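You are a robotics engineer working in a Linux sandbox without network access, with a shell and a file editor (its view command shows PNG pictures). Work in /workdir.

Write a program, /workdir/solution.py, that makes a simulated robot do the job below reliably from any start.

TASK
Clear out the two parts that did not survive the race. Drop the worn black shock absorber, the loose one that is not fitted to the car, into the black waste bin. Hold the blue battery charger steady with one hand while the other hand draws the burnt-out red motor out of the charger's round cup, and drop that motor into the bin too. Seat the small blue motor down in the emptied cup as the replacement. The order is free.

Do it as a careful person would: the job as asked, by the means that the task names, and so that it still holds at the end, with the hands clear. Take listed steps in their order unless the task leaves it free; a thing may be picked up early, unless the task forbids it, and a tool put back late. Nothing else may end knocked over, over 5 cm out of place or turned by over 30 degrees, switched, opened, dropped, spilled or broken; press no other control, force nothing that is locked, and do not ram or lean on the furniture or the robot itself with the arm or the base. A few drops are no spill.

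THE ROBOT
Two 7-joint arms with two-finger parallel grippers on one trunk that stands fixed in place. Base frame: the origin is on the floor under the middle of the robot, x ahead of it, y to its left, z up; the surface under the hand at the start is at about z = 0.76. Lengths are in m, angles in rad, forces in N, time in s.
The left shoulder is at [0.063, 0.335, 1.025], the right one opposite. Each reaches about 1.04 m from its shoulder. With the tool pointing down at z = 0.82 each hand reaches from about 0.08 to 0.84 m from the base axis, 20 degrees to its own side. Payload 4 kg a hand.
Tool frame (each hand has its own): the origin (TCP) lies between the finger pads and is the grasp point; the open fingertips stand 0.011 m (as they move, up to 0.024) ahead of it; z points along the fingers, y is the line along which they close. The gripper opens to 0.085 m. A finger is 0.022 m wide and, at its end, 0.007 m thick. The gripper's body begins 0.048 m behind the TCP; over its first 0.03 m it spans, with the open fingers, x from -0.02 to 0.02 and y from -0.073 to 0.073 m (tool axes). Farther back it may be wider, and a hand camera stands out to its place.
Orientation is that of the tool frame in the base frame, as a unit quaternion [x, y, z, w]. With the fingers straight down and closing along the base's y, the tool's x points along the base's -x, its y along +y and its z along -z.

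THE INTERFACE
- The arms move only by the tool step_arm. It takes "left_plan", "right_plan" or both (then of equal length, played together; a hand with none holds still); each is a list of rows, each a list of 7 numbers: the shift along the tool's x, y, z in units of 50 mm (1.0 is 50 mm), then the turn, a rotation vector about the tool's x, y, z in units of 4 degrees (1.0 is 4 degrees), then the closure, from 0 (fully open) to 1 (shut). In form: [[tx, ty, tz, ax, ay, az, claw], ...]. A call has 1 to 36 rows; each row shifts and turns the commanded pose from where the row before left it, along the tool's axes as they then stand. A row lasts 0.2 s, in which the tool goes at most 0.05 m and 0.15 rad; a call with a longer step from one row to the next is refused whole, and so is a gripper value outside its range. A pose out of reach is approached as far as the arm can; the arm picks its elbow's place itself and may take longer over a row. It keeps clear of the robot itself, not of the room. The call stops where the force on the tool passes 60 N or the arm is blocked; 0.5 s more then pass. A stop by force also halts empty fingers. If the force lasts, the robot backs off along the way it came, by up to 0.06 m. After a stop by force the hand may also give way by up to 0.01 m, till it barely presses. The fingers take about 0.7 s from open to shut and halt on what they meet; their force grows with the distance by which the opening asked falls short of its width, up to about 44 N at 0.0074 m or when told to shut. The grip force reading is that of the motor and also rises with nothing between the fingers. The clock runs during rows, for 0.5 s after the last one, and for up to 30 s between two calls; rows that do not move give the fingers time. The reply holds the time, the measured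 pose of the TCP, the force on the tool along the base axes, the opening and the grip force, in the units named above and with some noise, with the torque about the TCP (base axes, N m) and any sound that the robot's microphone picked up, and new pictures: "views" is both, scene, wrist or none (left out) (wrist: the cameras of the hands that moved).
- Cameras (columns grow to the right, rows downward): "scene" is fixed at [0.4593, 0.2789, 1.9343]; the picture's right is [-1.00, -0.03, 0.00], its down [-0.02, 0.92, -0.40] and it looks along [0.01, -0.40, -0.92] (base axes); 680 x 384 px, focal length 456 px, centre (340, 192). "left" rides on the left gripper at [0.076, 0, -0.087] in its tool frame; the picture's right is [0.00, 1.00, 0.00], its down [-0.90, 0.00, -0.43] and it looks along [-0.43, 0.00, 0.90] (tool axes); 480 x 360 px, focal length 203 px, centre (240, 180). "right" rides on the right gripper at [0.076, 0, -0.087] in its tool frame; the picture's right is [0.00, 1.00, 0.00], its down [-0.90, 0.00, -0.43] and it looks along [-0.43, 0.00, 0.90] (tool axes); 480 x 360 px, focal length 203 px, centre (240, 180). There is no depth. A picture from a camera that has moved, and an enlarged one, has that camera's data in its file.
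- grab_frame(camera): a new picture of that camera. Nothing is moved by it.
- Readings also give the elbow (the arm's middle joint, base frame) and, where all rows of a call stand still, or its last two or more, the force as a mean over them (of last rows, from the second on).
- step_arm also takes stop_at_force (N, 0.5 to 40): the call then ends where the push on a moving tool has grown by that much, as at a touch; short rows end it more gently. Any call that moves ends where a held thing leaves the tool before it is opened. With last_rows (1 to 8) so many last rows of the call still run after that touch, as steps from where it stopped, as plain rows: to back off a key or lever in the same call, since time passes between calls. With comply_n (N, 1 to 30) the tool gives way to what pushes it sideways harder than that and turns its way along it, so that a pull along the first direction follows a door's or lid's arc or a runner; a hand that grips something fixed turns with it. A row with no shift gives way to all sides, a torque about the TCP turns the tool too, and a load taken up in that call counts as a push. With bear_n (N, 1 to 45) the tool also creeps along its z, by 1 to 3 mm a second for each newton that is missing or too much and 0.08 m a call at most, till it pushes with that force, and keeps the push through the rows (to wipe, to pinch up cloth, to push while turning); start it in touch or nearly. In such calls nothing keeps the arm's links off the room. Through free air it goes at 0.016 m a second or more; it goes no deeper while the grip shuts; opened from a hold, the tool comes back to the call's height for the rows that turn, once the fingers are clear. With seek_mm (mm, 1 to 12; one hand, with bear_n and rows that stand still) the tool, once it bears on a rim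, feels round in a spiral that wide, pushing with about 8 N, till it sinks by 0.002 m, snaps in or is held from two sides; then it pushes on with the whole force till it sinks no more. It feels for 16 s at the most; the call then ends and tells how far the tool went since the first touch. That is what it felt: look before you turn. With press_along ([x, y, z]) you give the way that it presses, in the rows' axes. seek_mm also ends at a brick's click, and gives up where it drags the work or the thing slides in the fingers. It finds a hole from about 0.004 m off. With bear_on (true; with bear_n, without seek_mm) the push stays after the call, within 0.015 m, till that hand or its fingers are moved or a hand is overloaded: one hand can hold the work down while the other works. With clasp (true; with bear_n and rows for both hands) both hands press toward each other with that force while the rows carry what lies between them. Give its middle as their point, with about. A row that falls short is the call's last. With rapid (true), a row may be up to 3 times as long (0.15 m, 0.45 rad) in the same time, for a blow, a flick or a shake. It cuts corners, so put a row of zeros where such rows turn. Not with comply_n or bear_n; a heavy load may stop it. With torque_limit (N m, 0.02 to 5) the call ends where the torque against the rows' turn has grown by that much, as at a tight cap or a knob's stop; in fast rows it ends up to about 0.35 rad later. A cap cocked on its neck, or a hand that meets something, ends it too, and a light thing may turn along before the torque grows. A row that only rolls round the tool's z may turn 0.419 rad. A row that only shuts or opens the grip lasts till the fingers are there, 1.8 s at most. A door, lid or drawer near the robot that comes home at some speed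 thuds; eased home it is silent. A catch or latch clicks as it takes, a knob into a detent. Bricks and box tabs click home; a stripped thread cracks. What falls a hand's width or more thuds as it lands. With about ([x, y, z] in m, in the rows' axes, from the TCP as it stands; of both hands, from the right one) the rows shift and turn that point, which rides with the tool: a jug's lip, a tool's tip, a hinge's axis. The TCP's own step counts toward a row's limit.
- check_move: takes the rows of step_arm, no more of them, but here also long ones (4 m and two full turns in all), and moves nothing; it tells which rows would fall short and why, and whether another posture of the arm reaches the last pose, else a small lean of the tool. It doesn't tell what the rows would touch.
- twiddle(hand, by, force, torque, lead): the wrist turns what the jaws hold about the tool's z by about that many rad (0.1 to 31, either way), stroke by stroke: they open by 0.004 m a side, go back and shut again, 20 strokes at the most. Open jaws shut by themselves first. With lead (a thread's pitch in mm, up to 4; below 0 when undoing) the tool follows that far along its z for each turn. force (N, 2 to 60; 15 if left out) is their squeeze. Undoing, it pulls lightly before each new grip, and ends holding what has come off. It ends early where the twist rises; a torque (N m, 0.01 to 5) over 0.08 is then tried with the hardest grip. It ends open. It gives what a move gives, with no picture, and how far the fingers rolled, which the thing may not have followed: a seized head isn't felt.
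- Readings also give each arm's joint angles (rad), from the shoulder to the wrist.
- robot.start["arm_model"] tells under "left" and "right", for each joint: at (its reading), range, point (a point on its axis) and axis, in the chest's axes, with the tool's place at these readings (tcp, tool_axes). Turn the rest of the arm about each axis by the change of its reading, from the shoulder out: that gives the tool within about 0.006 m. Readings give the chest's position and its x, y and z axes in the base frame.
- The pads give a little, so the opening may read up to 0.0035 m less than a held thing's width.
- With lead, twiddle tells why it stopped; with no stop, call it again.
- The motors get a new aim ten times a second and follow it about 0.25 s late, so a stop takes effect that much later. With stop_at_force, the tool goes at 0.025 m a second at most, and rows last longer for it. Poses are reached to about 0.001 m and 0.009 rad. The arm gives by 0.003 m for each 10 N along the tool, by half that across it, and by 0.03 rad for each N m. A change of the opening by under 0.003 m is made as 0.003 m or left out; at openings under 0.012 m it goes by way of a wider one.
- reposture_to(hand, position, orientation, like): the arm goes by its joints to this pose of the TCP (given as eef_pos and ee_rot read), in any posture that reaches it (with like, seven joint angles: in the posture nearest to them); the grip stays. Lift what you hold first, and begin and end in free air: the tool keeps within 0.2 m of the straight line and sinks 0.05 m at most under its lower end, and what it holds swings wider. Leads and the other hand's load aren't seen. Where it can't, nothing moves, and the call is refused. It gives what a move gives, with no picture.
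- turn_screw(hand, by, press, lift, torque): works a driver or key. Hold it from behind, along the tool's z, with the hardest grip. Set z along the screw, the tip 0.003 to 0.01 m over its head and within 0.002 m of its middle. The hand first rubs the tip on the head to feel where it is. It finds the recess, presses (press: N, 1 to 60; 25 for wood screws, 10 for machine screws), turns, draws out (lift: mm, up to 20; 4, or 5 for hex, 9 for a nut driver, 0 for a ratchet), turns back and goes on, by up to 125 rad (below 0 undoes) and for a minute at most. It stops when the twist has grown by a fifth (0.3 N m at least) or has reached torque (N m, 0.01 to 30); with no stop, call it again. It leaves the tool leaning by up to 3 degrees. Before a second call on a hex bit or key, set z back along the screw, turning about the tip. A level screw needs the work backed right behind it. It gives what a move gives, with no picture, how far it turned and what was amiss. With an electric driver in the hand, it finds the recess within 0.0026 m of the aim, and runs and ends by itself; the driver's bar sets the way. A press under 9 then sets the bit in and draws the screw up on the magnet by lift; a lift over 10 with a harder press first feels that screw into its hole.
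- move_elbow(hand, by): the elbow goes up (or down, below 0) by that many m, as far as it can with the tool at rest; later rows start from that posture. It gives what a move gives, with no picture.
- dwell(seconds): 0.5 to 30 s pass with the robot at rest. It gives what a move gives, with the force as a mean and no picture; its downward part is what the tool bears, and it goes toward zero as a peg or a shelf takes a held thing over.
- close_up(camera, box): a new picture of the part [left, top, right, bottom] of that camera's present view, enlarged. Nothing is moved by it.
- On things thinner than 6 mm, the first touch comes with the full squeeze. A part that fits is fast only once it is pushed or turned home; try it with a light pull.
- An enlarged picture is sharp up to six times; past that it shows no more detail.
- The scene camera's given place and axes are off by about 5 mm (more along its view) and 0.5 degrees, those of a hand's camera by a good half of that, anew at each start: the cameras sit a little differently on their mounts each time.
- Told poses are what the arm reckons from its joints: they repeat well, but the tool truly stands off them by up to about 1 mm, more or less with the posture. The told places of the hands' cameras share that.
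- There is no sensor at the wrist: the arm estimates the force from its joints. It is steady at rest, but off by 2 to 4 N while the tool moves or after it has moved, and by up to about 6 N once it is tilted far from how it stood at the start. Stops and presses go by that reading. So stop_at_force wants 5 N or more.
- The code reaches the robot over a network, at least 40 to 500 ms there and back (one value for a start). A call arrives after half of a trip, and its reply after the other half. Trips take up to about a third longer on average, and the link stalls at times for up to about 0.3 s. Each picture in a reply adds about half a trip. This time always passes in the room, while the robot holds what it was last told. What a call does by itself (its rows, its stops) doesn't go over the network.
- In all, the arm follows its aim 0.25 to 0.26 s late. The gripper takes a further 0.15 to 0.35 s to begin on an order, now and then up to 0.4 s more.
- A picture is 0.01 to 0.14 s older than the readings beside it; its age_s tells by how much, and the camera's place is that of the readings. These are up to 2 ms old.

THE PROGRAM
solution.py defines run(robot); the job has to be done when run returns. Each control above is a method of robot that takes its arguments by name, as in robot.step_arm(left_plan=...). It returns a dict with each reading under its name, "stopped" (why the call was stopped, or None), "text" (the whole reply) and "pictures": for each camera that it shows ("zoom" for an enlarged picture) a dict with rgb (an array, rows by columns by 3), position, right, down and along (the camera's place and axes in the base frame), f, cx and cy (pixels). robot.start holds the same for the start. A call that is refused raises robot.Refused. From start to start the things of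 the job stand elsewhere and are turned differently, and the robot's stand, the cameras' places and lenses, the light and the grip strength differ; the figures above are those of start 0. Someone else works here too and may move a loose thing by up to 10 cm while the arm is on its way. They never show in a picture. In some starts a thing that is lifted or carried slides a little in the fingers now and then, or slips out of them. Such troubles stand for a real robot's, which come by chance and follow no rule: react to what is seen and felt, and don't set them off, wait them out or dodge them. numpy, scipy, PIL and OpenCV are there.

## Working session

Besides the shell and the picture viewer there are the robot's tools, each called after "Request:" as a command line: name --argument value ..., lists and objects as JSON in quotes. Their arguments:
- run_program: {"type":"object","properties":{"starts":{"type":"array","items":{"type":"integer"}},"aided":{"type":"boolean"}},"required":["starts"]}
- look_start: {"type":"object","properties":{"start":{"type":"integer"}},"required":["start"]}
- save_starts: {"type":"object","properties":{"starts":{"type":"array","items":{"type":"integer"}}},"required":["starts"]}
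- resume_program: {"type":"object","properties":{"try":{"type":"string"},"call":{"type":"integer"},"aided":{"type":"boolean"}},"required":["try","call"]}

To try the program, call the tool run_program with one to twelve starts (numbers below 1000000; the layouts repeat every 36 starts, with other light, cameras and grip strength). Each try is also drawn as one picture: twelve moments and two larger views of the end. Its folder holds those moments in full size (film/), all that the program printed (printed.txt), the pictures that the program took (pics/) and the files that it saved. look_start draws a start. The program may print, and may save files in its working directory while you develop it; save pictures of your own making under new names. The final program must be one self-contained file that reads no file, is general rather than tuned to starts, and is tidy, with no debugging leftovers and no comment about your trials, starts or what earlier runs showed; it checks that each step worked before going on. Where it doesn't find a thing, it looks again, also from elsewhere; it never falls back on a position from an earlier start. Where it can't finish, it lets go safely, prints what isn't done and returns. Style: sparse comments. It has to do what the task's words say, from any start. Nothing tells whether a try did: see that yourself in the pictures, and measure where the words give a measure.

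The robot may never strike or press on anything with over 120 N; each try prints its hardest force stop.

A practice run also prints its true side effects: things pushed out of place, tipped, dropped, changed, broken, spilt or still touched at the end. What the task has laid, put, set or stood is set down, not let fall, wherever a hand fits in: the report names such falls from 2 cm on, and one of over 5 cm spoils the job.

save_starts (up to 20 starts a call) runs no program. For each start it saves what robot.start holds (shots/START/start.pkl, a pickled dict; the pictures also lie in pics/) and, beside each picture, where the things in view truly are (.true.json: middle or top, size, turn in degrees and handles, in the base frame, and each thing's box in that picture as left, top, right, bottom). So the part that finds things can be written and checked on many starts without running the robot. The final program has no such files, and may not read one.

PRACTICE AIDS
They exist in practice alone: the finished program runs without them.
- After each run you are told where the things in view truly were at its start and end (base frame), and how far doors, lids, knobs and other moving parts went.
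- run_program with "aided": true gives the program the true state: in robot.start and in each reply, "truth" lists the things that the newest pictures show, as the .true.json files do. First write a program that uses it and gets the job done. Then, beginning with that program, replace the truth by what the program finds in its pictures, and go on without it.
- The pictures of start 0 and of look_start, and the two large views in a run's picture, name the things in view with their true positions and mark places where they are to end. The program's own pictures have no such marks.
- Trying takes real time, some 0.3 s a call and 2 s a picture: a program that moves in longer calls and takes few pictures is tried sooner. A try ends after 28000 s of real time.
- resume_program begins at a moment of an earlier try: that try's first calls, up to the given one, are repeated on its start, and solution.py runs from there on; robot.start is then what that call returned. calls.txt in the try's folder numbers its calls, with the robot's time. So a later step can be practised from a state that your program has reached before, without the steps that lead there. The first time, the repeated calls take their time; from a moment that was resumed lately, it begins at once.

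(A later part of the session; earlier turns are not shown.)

```bash
cd /workdir && ls -la . dev && cat dev/p1_model.py
```

```text
.:
total 84
drwxr-xr-x  8 agent agent  4096 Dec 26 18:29 .
drwxr-xr-x 22 root  root   4096 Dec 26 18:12 ..
drwxr-xr-x  3 agent agent  4096 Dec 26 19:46 dev
drwxr-xr-x  2 agent agent  4096 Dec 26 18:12 pics
drwxr-xr-x 19 agent agent  4096 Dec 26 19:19 runs
drwxr-xr-x 42 agent agent  4096 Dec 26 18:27 shots
-rw-r--r--  1 agent agent 51515 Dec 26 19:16 solution.py
drwxr-xr-x  3 agent agent  4096 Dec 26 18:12 start0
drwxr-xr-x  2 agent agent  4096 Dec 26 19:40 v

dev:
total 196
drwxr-xr-x 3 agent agent  4096 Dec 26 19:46 .
drwxr-xr-x 8 agent agent  4096 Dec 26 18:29 ..
-rw-r--r-- 1 agent agent  4935 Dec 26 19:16 aided.py
-rw-r--r-- 1 agent agent   202 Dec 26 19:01 allfake.sh
-rw-r--r-- 1 agent agent  2505 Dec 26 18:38 base0.py
-rw-r--r-- 1 agent agent  3765 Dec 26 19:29 c1.py
-rw-r--r-- 1 agent agent  3550 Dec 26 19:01 fake.py
-rw-r--r-- 1 agent agent  2356 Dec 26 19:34 geo.py
-rw-r--r-- 1 agent agent  1192 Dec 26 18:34 gr.py
-rw-r--r-- 1 agent agent  2527 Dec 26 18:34 kin0.py
-rw-r--r-- 1 agent agent   221 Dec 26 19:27 logs.py
-rw-r--r-- 1 agent agent   775 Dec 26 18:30 mont.py
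drwxr-xr-x 2 agent agent  4096 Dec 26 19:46 old
-rw-r--r-- 1 agent agent 13624 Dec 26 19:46 p1_model.py
-rw-r--r-- 1 agent agent 10470 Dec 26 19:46 p2_pilot.py
-rw-r--r-- 1 agent agent 17609 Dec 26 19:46 p3_vision.py
-rw-r--r-- 1 agent agent 14255 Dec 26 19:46 p3b_sight.py
-rw-r--r-- 1 agent agent 23898 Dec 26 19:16 p4_job.py
-rw-r--r-- 1 agent agent  1087 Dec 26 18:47 t1.py
-rw-r--r-- 1 agent agent   241 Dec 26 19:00 t2.py
-rw-r--r-- 1 agent agent  2476 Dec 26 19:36 vt.py
-rw-r--r-- 1 agent agent   924 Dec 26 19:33 vt1.py
-rw-r--r-- 1 agent agent   862 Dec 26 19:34 vt2.py
-rw-r--r-- 1 agent agent   598 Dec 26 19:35 vt3.py
-rw-r--r-- 1 agent agent   686 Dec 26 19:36 vt4.py
-rw-r--r-- 1 agent agent   832 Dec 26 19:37 vt5.py
-rw-r--r-- 1 agent agent  1324 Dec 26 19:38 vt6.py
-rw-r--r-- 1 agent agent  2681 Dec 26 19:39 vt7.py
-rw-r--r-- 1 agent agent  1256 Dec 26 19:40 vt8.py
-rw-r--r-- 1 agent agent  2924 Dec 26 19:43 vt9.py
-rw-r--r-- 1 agent agent  2636 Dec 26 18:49 x1.py
"""Bins the worn shock absorber and the red motor, and seats the blue motor in the charger's cup."""
import itertools

import cv2
import numpy as np
from scipy.sparse.csgraph import dijkstra
from scipy.spatial.transform import Rotation

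HANDS = ("left", "right")
UP = np.array([0.0, 0.0, 1.0])
TABLE_Z, BOARD_Z, PLATE_Z = 0.76, 0.773, 0.765
OPEN = 0.085
CAMERA = np.array([0.076, 0.0, -0.087])
NAMES = {"red": "red motor", "blue": "blue motor", "shock": "shock absorber", "bin": "waste bin",
         "charger": "charger", "bench": "bench"}

BIN_RADIUS, BIN_FOOT_RADIUS, BIN_TOP = 0.12, 0.097, 1.03
MOTOR_RADIUS, MOTOR_BELL, MOTOR_CAN, MOTOR_SHAFT = 0.018, 0.012, 0.05, 0.066
SHOCK_RADIUS, SHOCK_LENGTH = 0.008, 0.061

# The charger, in its own frame.
DECK_Z, CUP_FLOOR_Z, CUP_RIM_Z, TRAY_RIM_Z = 0.8, 0.802, 0.82, 0.812
DECK = (-0.085, 0.085, -0.075, 0.075)
CUP, DIAL, KEY = np.array([[0.055, -0.022], [-0.045, -0.055], [0.005, -0.056]])
TRAY_WALLS = ((-0.075, 0.075, 0.008, 0.012), (-0.075, 0.075, 0.064, 0.068),
              (-0.075, -0.071, 0.008, 0.068), (0.071, 0.075, 0.008, 0.068))

# The bench, in the frame of its pit board. Solids are (x0, x1, y0, y1, top).
TABLE = (-0.71, 0.13, -1.5, 0.585)
BOARD = (-0.137, 0.137, -0.17, 0.17)
PLATE = (-0.326, 0.12, -0.527, -0.179)
CAR = (-0.315, 0.065, -0.452, -0.24)
STAND = (0.045, 0.135, -0.14, 0.045)
FIXTURES = (
    (-0.046, 0.126, 0.191, 0.596, 1.06),  # drawer cabinet
    (0.054, 0.128, -0.136, 0.042, 0.83), (0.07, 0.112, -0.136, 0.042, 0.95),  # tool stand
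    (-0.005, 0.06, -0.11, -0.03, 0.812), (-0.04, 0.0, -0.052, -0.022, 0.806),  # caliper
    (-0.069, -0.04, -0.035, -0.011, 0.806), (-0.032, 0.015, -0.136, -0.07, 0.78),
    (-0.275, -0.205, -0.43, -0.24, 0.826), (-0.012, 0.06, -0.452, -0.262, 0.826),  # car
    (-0.315, 0.065, -0.39, -0.28, 0.864), (-0.21, 0.0, -0.42, -0.25, 0.79),
    (-0.075, 0.04, -0.63, -0.57, 1.03), (-0.158, -0.112, -0.63, -0.585, 0.872),  # bottles
    (-0.25, -0.19, -0.632, -0.572, 0.82), (-0.41, -0.29, -0.72, -0.568, 0.784),  # cup, packs
    (-0.68, -0.465, -0.718, -0.548, 0.785), (-0.7, 0.13, -1.5, -0.74, 0.9),  # scale, far tools
    (-0.335, -0.195, 0.222, 0.365, 0.793), (-0.42, -0.365, 0.2, 0.428, 0.777),  # sponge, brush
)
LAMP_RING = (-0.068, -0.446, 0.11, 1.225, 1.265)
LAMP_ARM = ((0.06, -0.56, 0.77), (0.088, -0.601, 1.056), (0.2, -0.471, 1.27), (0.03, -0.455, 1.25))


def unit(v):
    return v / np.linalg.norm(v, axis=-1, keepdims=True)


def turn(axis, angle):
    return Rotation.from_rotvec(np.multiply.outer(angle, axis)).as_matrix()


def heading(angle):
    return np.stack([np.cos(angle), np.sin(angle), np.zeros_like(angle)], -1)


def leaning(azimuth, tilt, roll=0.0):
    """Tool axes with the fingers tilted from straight down toward the azimuth, camera outward."""
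    return turn(UP, azimuth) @ turn([0, -1, 0], tilt) @ np.diag([1.0, -1, -1]) @ turn(UP, roll)


def upright(x, y, z, yaw=0.0):
    """A pose is a position and a rotation."""
    return np.array([x, y, z]), turn(UP, yaw)


def yaw_of(pose):
    return np.arctan2(pose[1][1, 0], pose[1][0, 0])


def placed(pose, xy):
    return np.asarray(xy) @ pose[1][:2, :2].T + pose[0][:2]


def local(pose, points):
    return (points[..., :2] - pose[0][:2]) @ pose[1][:2, :2]


def ramp(x, zero, one):
    return np.clip((x - zero) / (one - zero), 0, 1)


def grid(*ranges):
    return [g.ravel() for g in np.meshgrid(*ranges, indexing="ij")]


def within(rect, xy, margin=0.0):
    x, y = xy[..., 0], xy[..., 1]
    return (x > rect[0] - margin) & (x < rect[1] + margin) & (y > rect[2] - margin) & (y < rect[3] + margin)


def box(pose, x0, x1, y0, y1, top, bottom=0.7):
    middle = placed(pose, [(x0 + x1) / 2, (y0 + y1) / 2])
    return [*middle, yaw_of(pose), (x1 - x0) / 2, (y1 - y0) / 2, 0.0, bottom, top]


def post(xy, radius, top, bottom=0.7):
    return [xy[0], xy[1], 0.0, 0.0, 0.0, radius, bottom, top]


def distance_to(solids, points):
    """Distance from each point to the nearest of the upright boxes, posts and tubes (radius below 0)."""
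    x, y, z = (np.ascontiguousarray(points[..., i], np.float32) for i in range(3))
    nearest = np.full(x.shape, 9.0, np.float32)
    for cx, cy, yaw, hx, hy, radius, bottom, top in np.asarray(solids, np.float32):
        c, s, dx, dy = np.cos(yaw), np.sin(yaw), x - cx, y - cy
        u, v = np.abs(c * dx + s * dy) - hx, np.abs(c * dy - s * dx) - hy
        side = np.sqrt(np.maximum(u, 0) ** 2 + np.maximum(v, 0) ** 2) + np.minimum(np.maximum(u, v), 0) - abs(radius)
        side = side if radius >= 0 else np.abs(side) - 0.012
        over = np.maximum(z - top, bottom - z)
        outside = np.sqrt(np.maximum(side, 0) ** 2 + np.maximum(over, 0) ** 2)
        np.minimum(nearest, outside + np.minimum(np.maximum(side, over), 0), out=nearest)
    return nearest


def bench_solids(pose):
    solids = [box(pose, *TABLE, TABLE_Z), box(pose, *BOARD, BOARD_Z), box(pose, *PLATE, PLATE_Z)]
    solids += [box(pose, *fixture) for fixture in FIXTURES]
    solids.append(post(placed(pose, LAMP_RING[:2]), LAMP_RING[2], LAMP_RING[4], LAMP_RING[3]))
    for a, b in itertools.pairwise(np.array(LAMP_ARM)):
        solids += [post(placed(pose, p[:2]), 0.03, p[2] + 0.03, p[2] - 0.03) for p in np.linspace(a, b, 6)[1:]]
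    return solids


def bin_solids(pose):
    return [post(pose[0], BIN_RADIUS + 0.004, BIN_TOP, 0.88), post(pose[0], 0.112, 0.88, 0.82), post(pose[0], 0.104, 0.82)]


def bin_wall_solids(pose):
    return [post(pose[0], -0.117, BIN_TOP + 0.005, 0.97), post(pose[0], -0.112, 0.97, 0.9), post(pose[0], -0.106, 0.9)]


def charger_solids(pose):
    return [box(pose, *DECK, DECK_Z), *(box(pose, *wall, TRAY_RIM_Z) for wall in TRAY_WALLS),
            post(placed(pose, CUP), 0.024, CUP_RIM_Z), post(placed(pose, DIAL), 0.014, 0.82),
            post(placed(pose, KEY), 0.012, 0.81)]


def motor_solids(pose):
    base, axis = pose[0], pose[1][:, 2]
    if axis[2] > 0.95:
        return [post(base, MOTOR_RADIUS, base[2] + MOTOR_CAN), post(base, 0.005, base[2] + MOTOR_SHAFT)]
    level, run = upright(*base, np.arctan2(axis[1], axis[0])), np.hypot(*axis[:2])
    top = base[2] + MOTOR_RADIUS * run + max(0, axis[2]) * MOTOR_CAN
    return [box(level, 0, MOTOR_CAN * run, -MOTOR_RADIUS, MOTOR_RADIUS, top - 0.008),
            box(level, 0, MOTOR_CAN * run, -0.012, 0.012, top)]


def shock_solids(pose):
    return [post(pose[0] + pose[1][:, 2] * along, radius, pose[0][2] + radius) for along, radius in
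            ((-0.027, 0.003), (-0.016, 0.008), (-0.008, 0.007), (0, 0.007), (0.008, 0.007), (0.014, 0.007), (0.027, 0.003))]


SOLIDS = {"bench": bench_solids, "bin": bin_solids, "charger": charger_solids,
          "red": motor_solids, "blue": motor_solids, "shock": shock_solids}


def tip_reach(width):
    """How far the fingertips stand ahead of the TCP at this opening."""
    return np.sqrt(0.0575 ** 2 - (0.037 - (OPEN - width) / 2) ** 2) - 0.033


def hand_balls(width):
    """The hand as balls (x, y, z, radius, wanted clearance) in the tool frame."""
    half, tip, swing = width / 2, tip_reach(width), 0.8 * (1 - width / OPEN)
    knuckle = np.array([0.0306 + 0.0315 * np.cos(swing), -0.092 + 0.0315 * np.sin(swing)])
    joint = np.array([half + 0.024, tip - 0.052])
    finger = [(x, half + 0.004, tip - back, 0.004, 0.0) for x in (-0.007, 0.007) for back in (0.004, 0.014)]
    finger += [(x, half + 0.007, tip - 0.028, 0.008, 0.002) for x in (-0.005, 0.005)]
    finger += [(0, half + 0.011, tip - 0.046, 0.014, 0.003), (0, 0.02, -0.072, 0.025, 0.004)]
    finger += [(0, *p, 0.011, 0.004) for p in (joint, (joint + knuckle) / 2, knuckle)]
    balls = finger + [(x, -y, z, r, c) for x, y, z, r, c in finger]
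    balls += [(0, 0, z, 0.042, 0.008) for z in (-0.127, -0.165, -0.2, -0.235, -0.27)]
    balls += [(-0.04, 0, -0.102, 0.025, 0.006), (0.081, 0, -0.101, 0.022, 0.006)]
    balls += [(0.064, y, -0.156, 0.021, 0.008) for y in (-0.03, 0, 0.03)]
    return np.array(balls)


class Arm:
    """Kinematics of one arm, for many postures at once."""

    def __init__(self, model, chest, axes):
        self.at, self.limits = np.array(model["at"]), np.array(model["range"])
        self.points = np.array(model["point"]) @ axes + chest
        self.axes = unit(np.array(model["axis"]) @ axes)
        self.tcp = np.array(model["tcp"]) @ axes + chest
        self.tool = Rotation.from_matrix((np.array(model["tool_axes"]) @ axes).T).as_matrix()
        self.skew = np.cross(np.eye(3)[None], self.axes[:, None])
        self.shoulder = self.points[1]

    def forward(self, q):
        """TCP, tool axes, joint points and joint axes."""
        angle = (np.atleast_2d(q) - self.at)[..., None, None]
        spins = np.eye(3) + np.sin(angle) * self.skew + (1 - np.cos(angle)) * (self.skew @ self.skew)
        points, axes = np.empty((2, len(angle), 7, 3))
        points[:, 0], axes[:, 0], frame = self.points[0], self.axes[0], spins[:, 0]
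        for j in range(1, 7):
            points[:, j] = points[:, j - 1] + frame @ (self.points[j] - self.points[j - 1])
            axes[:, j] = frame @ self.axes[j]
            frame = frame @ spins[:, j]
        return points[:, 6] + frame @ (self.tcp - self.points[6]), frame @ self.tool, points, axes

    def inverse(self, q, position, rotation, rounds, damping=1e-5):
        """Least joint motion from q toward the poses, as the robot does it; also tells which are reached."""
        for done in range(rounds + 1):
            p, r, points, axes = self.forward(q)
            twist = Rotation.from_matrix(rotation @ r.transpose(0, 2, 1)).as_rotvec()
            error = np.hstack([position - p, twist])
            if done == rounds:
                return q, (np.linalg.norm(error[:, :3], axis=1) < 0.001) & (np.linalg.norm(twist, axis=1) < 0.01)
            jt = np.concatenate([np.cross(axes, p[:, None] - points), axes], 2)
            step = (jt @ np.linalg.solve(jt.transpose(0, 2, 1) @ jt + damping * np.eye(6), error[..., None]))[..., 0]
            step *= np.minimum(1, 0.5 / (np.abs(step).max(1, keepdims=True) + 1e-9))
            q = np.clip(q + step, *self.limits.T)

    def postures(self, position, rotation, swivels=(-0.8, 0.0, 0.8)):
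        """Elbow-up postures that reach the poses, and the index of the pose that each belongs to."""
        wrist = position - 0.31 * rotation[:, :, 2] - self.shoulder
        span = np.linalg.norm(wrist, axis=1)
        near = np.flatnonzero((span < 0.732) & (span > 0.26))
        if not len(near):
            return np.empty((0, 7)), near
        index = np.repeat(near, 2 * len(swivels))
        swivel = np.tile(np.repeat(swivels, 2), len(near))
        wrist, span = wrist[index], span[index]
        line = wrist / span[:, None]
        side = unit(np.cross(line, UP))
        out = np.cross(side, line) * np.cos(swivel)[:, None] + side * np.sin(swivel)[:, None]
        along = (0.4208 ** 2 - 0.3143 ** 2 + span ** 2) / (2 * span)
        elbow = line * along[:, None] + out * np.sqrt(0.4208 ** 2 - along ** 2)[:, None]
        q = np.tile([0.0, 0.6, 0.0, 1.0, 0.0, 1.0, 0.0], (len(index), 1))
        q[1::2, 5] = -1.0
        links = (unit(elbow), unit(wrist - elbow), rotation[index, :, 2])
        for j, link in zip((0, 2, 4), links):
            for k in (j, j + 1):
                _, r, points, axes = self.forward(q)
                now = r[:, :, 2] if j == 4 else points[:, j + 3] - points[:, j + 1]
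                q[:, k] += angle_about(axes[:, k], now, link)
        _, r, _, axes = self.forward(q)
        q[:, 6] += angle_about(axes[:, 6], r[:, :, 0], rotation[index, :, 0])
        q = np.clip((q + np.pi) % (2 * np.pi) - np.pi, *self.limits.T)
        q, reached = self.inverse(q, position[index], rotation[index], 5, 1e-4)
        return q[reached], index[reached]

    def follow(self, q, positions, rotations):
        """Postures (posture, step, joint) along tool paths, and which paths can be followed."""
        trail, good = [], np.ones(len(q), bool)
        for k in range(positions.shape[1]):
            after, reached = self.inverse(q, positions[:, k], rotations[:, k], 2)
            good &= reached & (np.abs(after - q).max(1) < 0.45)
            q = after
            trail.append(q)
        return np.stack(trail, 1), good

    def slack(self, q):
        """Distance from the nearest joint limit."""
        return np.minimum(q - self.limits[:, 0], self.limits[:, 1] - q).min(-1)

    def body(self, q, balls):
        """Centres, radii and wanted clearances of the balls that stand for the arm and its hand."""
        p, r, points, _ = self.forward(q)
        shoulder, elbow, wrist = points[:, 1, None], points[:, 3, None], points[:, 5, None]
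        upper = shoulder + (elbow - shoulder) * np.linspace(0.2, 1, 8)[:, None]
        fore = elbow + (wrist - elbow) * np.linspace(0.15, 1, 7)[:, None]
        hand = p[:, None] + balls[:, :3] @ r.transpose(0, 2, 1)
        radii = np.r_[[0.053] * 6, 0.058, 0.066, 0.056, [0.046] * 4, 0.05, 0.056, balls[:, 3]]
        return np.concatenate([upper, fore, hand], 1), radii, np.r_[[0.012] * 15, balls[:, 4]]


def angle_about(axis, a, b):
    a, b = (v - axis * (v * axis).sum(-1, keepdims=True) for v in (a, b))
    return np.arctan2((np.cross(a, b) * axis).sum(-1), (a * b).sum(-1))


def gap_between(centres, radii, other, other_radii):
    """Least distance between each of many sets of balls and one other set."""
    a, b = centres.astype(np.float32), other.astype(np.float32)
    square = (a * a).sum(-1)[..., None] + (b * b).sum(-1) - 2 * a @ b.T
    return ((np.sqrt(np.maximum(square, 0)) - other_radii.astype(np.float32)).min(-1) - radii).min(-1)
```

```bash
cd /workdir && cat dev/p2_pilot.py
```

```text
class Trouble(Exception):
    """A step that did not work; it may be tried anew."""


def other(hand):
    return HANDS[hand == "left"]


def between(p0, r0, p1, r1, shares):
    """Poses (pose, step) at these shares of the straight way from one pose to another."""
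    p0, p1 = np.broadcast_arrays(np.atleast_2d(p0), np.atleast_2d(p1))
    r0, r1 = (np.array(np.broadcast_to(r, (len(p0), 3, 3))) for r in (r0, r1))
    twist = Rotation.from_matrix(r0.transpose(0, 2, 1) @ r1).as_rotvec()[:, None] * shares[:, None]
    turned = Rotation.from_rotvec(twist.reshape(-1, 3)).as_matrix().reshape(len(p0), -1, 3, 3)
    return p0[:, None] + (p1 - p0)[:, None] * shares[:, None], r0[:, None] @ turned


def joint_line(a, b):
    return np.linspace(a, b, int(np.max(np.abs(b - a) * [1, 1, 0.8, 0.8, 0.5, 0.5, 0.2]) / 0.025) + 2)


class Pilot:
    """Moves the arms clear of the room and of each other."""

    def __init__(self, robot):
        self.robot, self.state, self.heard = robot, robot.start, ""
        chest, axes = np.array(self.state["chest position"]), np.array(self.state["chest axes"])
        self.arms = {h: Arm(robot.start["arm_model"][h], chest, axes) for h in HANDS}
        self.aim = {h: self.pose(h) for h in HANDS}
        self.claw = dict.fromkeys(HANDS, 0.0)
        self.load = {h: np.empty((0, 5)) for h in HANDS}
        self.busy = None
        self.trunk = [post(self.arms[h].points[0], 0.045, 1.0) for h in HANDS]
        self.trunk += [post(chest[:2] - [0.08, 0], 0.05, 1.9), post(chest[:2] - [0.03, 0], 0.13, 1.9, 1.58)]
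        self.random = np.random.default_rng(0)

    def pose(self, hand):
        return np.array(self.state[hand + "_eef_pos"]), Rotation.from_quat(self.state[hand + "_ee_rot"]).as_matrix()

    def joints(self, hand):
        return np.array(self.state[hand + "_joint angles"])

    def width(self, hand):
        return float(np.clip(self.state[hand + "_width"], 0, OPEN))

    def force(self, hand):
        return np.array(self.state[hand + "_force"])

    def balls(self, hand):
        return np.vstack([hand_balls(self.width(hand)), self.load[hand]])

    def body(self, hand, q=None):
        return self.arms[hand].body(self.joints(hand) if q is None else q, self.balls(hand))

    def clearance(self, hand, q, solids, balls=None, both=None):
        """Room to spare in each posture. The other arm counts when it is busy, or as told."""
        flat = np.reshape(q, (-1, 7))
        centres, radii, wanted = self.arms[hand].body(flat, self.balls(hand) if balls is None else balls)
        spare = (distance_to(solids, centres) - radii - wanted).min(1)
        spare = np.minimum(spare, (distance_to(self.trunk, centres[:, 8:]) - radii[8:]).min(1) - 0.02)
        if self.busy == other(hand) if both is None else both:
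            mate, mate_radii, _ = self.body(other(hand))
            spare = np.minimum(spare, gap_between(centres, radii, mate[0], mate_radii) - 0.012)
        return spare.reshape(np.shape(q)[:-1])

    def call(self, tool, **arguments):
        try:
            reply = getattr(self.robot, tool)(**arguments)
        except self.robot.Refused as refusal:
            raise Trouble(f"{tool} was refused: {refusal}") from None
        if "left_eef_pos" in reply:
            self.state = reply
        self.heard += reply["text"]
        return reply

    def rows(self, hand, positions, rotations, **options):
        """Steps through the poses, a row each. Returns why it stopped early, if it did."""
        for first in range(0, len(positions), 36):
            (p, r), plan = self.aim[hand], []
            for p1, r1 in zip(positions[first:first + 36], rotations[first:first + 36]):
                twist = np.degrees(Rotation.from_matrix(r.T @ r1).as_rotvec()) / 4
                plan.append([float(v) for v in (*(r.T @ (p1 - p) / 0.05), *twist, self.claw[hand])])
                p, r = p1, r1
            stopped = self.call("step_arm", **{hand + "_plan": plan}, views="none", **options)["stopped"]
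            short = "short" in self.state["text"]
            self.aim[hand] = self.pose(hand) if stopped or short or "bear_n" in options else (p, r)
            if stopped:
                return stopped
        return None

    def glide(self, hand, stations, pace=0.03, **options):
        """Straight moves through (position, rotation) stations, eased at their ends."""
        positions, rotations = [], []
        for (p0, r0), (p1, r1) in itertools.pairwise([self.aim[hand], *stations]):
            length = max(np.linalg.norm(p1 - p0) / pace, Rotation.from_matrix(r0.T @ r1).magnitude() / 0.11)
            count = int(1.3 * length) + 1
            shares = np.arange(1, count + 1) / count
            p, r = between(p0, r0, p1, r1, shares - 0.3 * np.sin(2 * np.pi * shares) / (2 * np.pi))
            positions += list(p[0])
            rotations += list(r[0])
        return self.rows(hand, positions, rotations, **options)

    def shift(self, hand, by, pace=0.03, **options):
        return self.glide(hand, [(self.aim[hand][0] + by, self.aim[hand][1])], pace, **options)

    def stay(self, hand, count=1, **options):
        return self.rows(hand, [self.aim[hand][0]] * count, [self.aim[hand][1]] * count, **options)

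    def grip(self, hand, width):
        self.claw[hand] = float(1 - width / OPEN)
        self.stay(hand)
        return self.width(hand)

    def bear(self, hand, force, count=4, **options):
        down = [float(v) for v in self.aim[hand][1].T @ -UP]
        return self.stay(hand, count, bear_n=force, press_along=down, **options)

    def route(self, hand, goal, solids, both):
        """Joint-space corners of a clear way to the goal posture, or None."""
        arm, start = self.arms[hand], self.joints(hand)
        nodes = start + (goal - start) * self.random.uniform(0, 1, (900, 1))
        nodes += self.random.normal(size=nodes.shape) * self.random.uniform(0.05, 0.7, (900, 1))
        nodes[:, 1] -= self.random.uniform(0, 0.4, 900)
        nodes = nodes[arm.slack(nodes) > 0.1]
        room = self.clearance(hand, nodes, solids, both=both)
        ends = self.clearance(hand, [start, goal], solids, both=both)
        for margin in (0.035, 0.015, 0.0):
            corners = np.vstack([start, goal, nodes[room > margin + 0.01][:250]])
            cost = np.linalg.norm((corners[:, None] - corners) * [1, 1, 0.7, 0.7, 0.4, 0.4, 0.2], axis=2) + 0.15
            tried = {}
            for _ in range(120):
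                before = dijkstra(cost, indices=1, return_predecessors=True)[1]
                if before[0] < 0:
                    break
                way = [0]
                while way[-1] != 1:
                    way.append(before[way[-1]])
                for edge in itertools.pairwise(way):
                    if edge not in tried:
                        line = joint_line(*corners[list(edge)])
                        off = np.linalg.norm(line[:, None] - corners[:2], axis=2)
                        wanted = np.minimum(margin, (ends - 0.003 + 0.04 * off).min(1))
                        tried[edge] = np.all(self.clearance(hand, line, solids, both=both) >= wanted)
                    if not tried[edge]:
                        cost[edge] = cost[edge[::-1]] = 0
                        break
                else:
                    return corners[way]
        return None

    def swing(self, hand, a, b, depth=0):
        p, r, _, _ = self.arms[hand].forward(np.linspace(a, b, 15))
        stray = np.linalg.norm(p - np.linspace(p[0], p[-1], 15), axis=1).max()
        if depth < 4 and (stray > 0.1 or p[:, 2].min() < min(p[0, 2], p[-1, 2]) - 0.03):
            self.swing(hand, a, (a + b) / 2, depth + 1)
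            return self.swing(hand, (a + b) / 2, b, depth + 1)
        stopped = self.call("reposture_to", hand=hand, position=p[-1].tolist(), like=b.tolist(),
                            orientation=Rotation.from_matrix(r[-1]).as_quat().tolist())["stopped"]
        self.aim[hand] = self.pose(hand) if stopped else (p[-1], r[-1])
        if stopped:
            raise Trouble(f"the {hand} arm was stopped: {stopped}")
        return None

    def travel(self, hand, goal, solids, then=()):
        """Goes to a posture through free air; the other arm makes way for that and for the postures in then."""
        ahead = np.reshape([goal, *then], (-1, 7))
        way = None
        if self.busy == other(hand) or self.clearance(hand, ahead, solids[:0], both=True).min() > 0.05:
            way = self.route(hand, goal, solids, True)
        if way is None and self.busy is None:
            way = self.route(hand, goal, solids, False)
            if way is not None:
                swept = np.vstack([joint_line(a, b) for a, b in itertools.pairwise(way)] + [ahead])
                self.make_way(other(hand), swept, solids)
        if way is None:
            raise Trouble(f"no clear way for the {hand} arm")
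        for a, b in itertools.pairwise(way):
            self.swing(hand, a, b)

    def make_way(self, hand, swept, solids):
        """Parks this arm clear of the postures that the other one is going to pass."""
        arm, side = self.arms[hand], 1 if hand == "left" else -1
        mate, mate_radii, _ = self.body(other(hand), swept[np.linspace(0, len(swept) - 1, 24).astype(int)])
        mate, mate_radii = mate.reshape(-1, 3), np.tile(mate_radii, 24)
        centres, radii, _ = self.body(hand)
        if gap_between(centres, radii, mate, mate_radii)[0] > 0.05:
            return
        bearing, reach, height, spin = grid(side * np.radians([0, 20, 40, 60, 80, 100]), [0.28, 0.38], [1.2, 1.3],
                                            np.radians([-120, -60, 0, 60, 120]))
        spots = arm.shoulder * [1, 1, 0] + heading(bearing) * reach[:, None] + UP * height[:, None]
        q, _ = arm.postures(spots, leaning(bearing + spin, 0 * spin), (0.0,))
        centres, radii, _ = self.body(hand, q)
        room = np.minimum(gap_between(centres, radii, mate, mate_radii), self.clearance(hand, q, solids, both=True))
        merit = 20 * np.minimum(room, 0.12) - np.linalg.norm((q - self.joints(hand)) * 0.5, axis=1)
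        for k in [k for k in np.argsort(-merit) if room[k] > 0.03 and arm.slack(q[k]) > 0.1][:4]:
            way = self.route(hand, q[k], solids, True)
            if way is not None:
                for a, b in itertools.pairwise(way):
                    self.swing(hand, a, b)
                return
        raise Trouble(f"the {hand} arm cannot make way")
```

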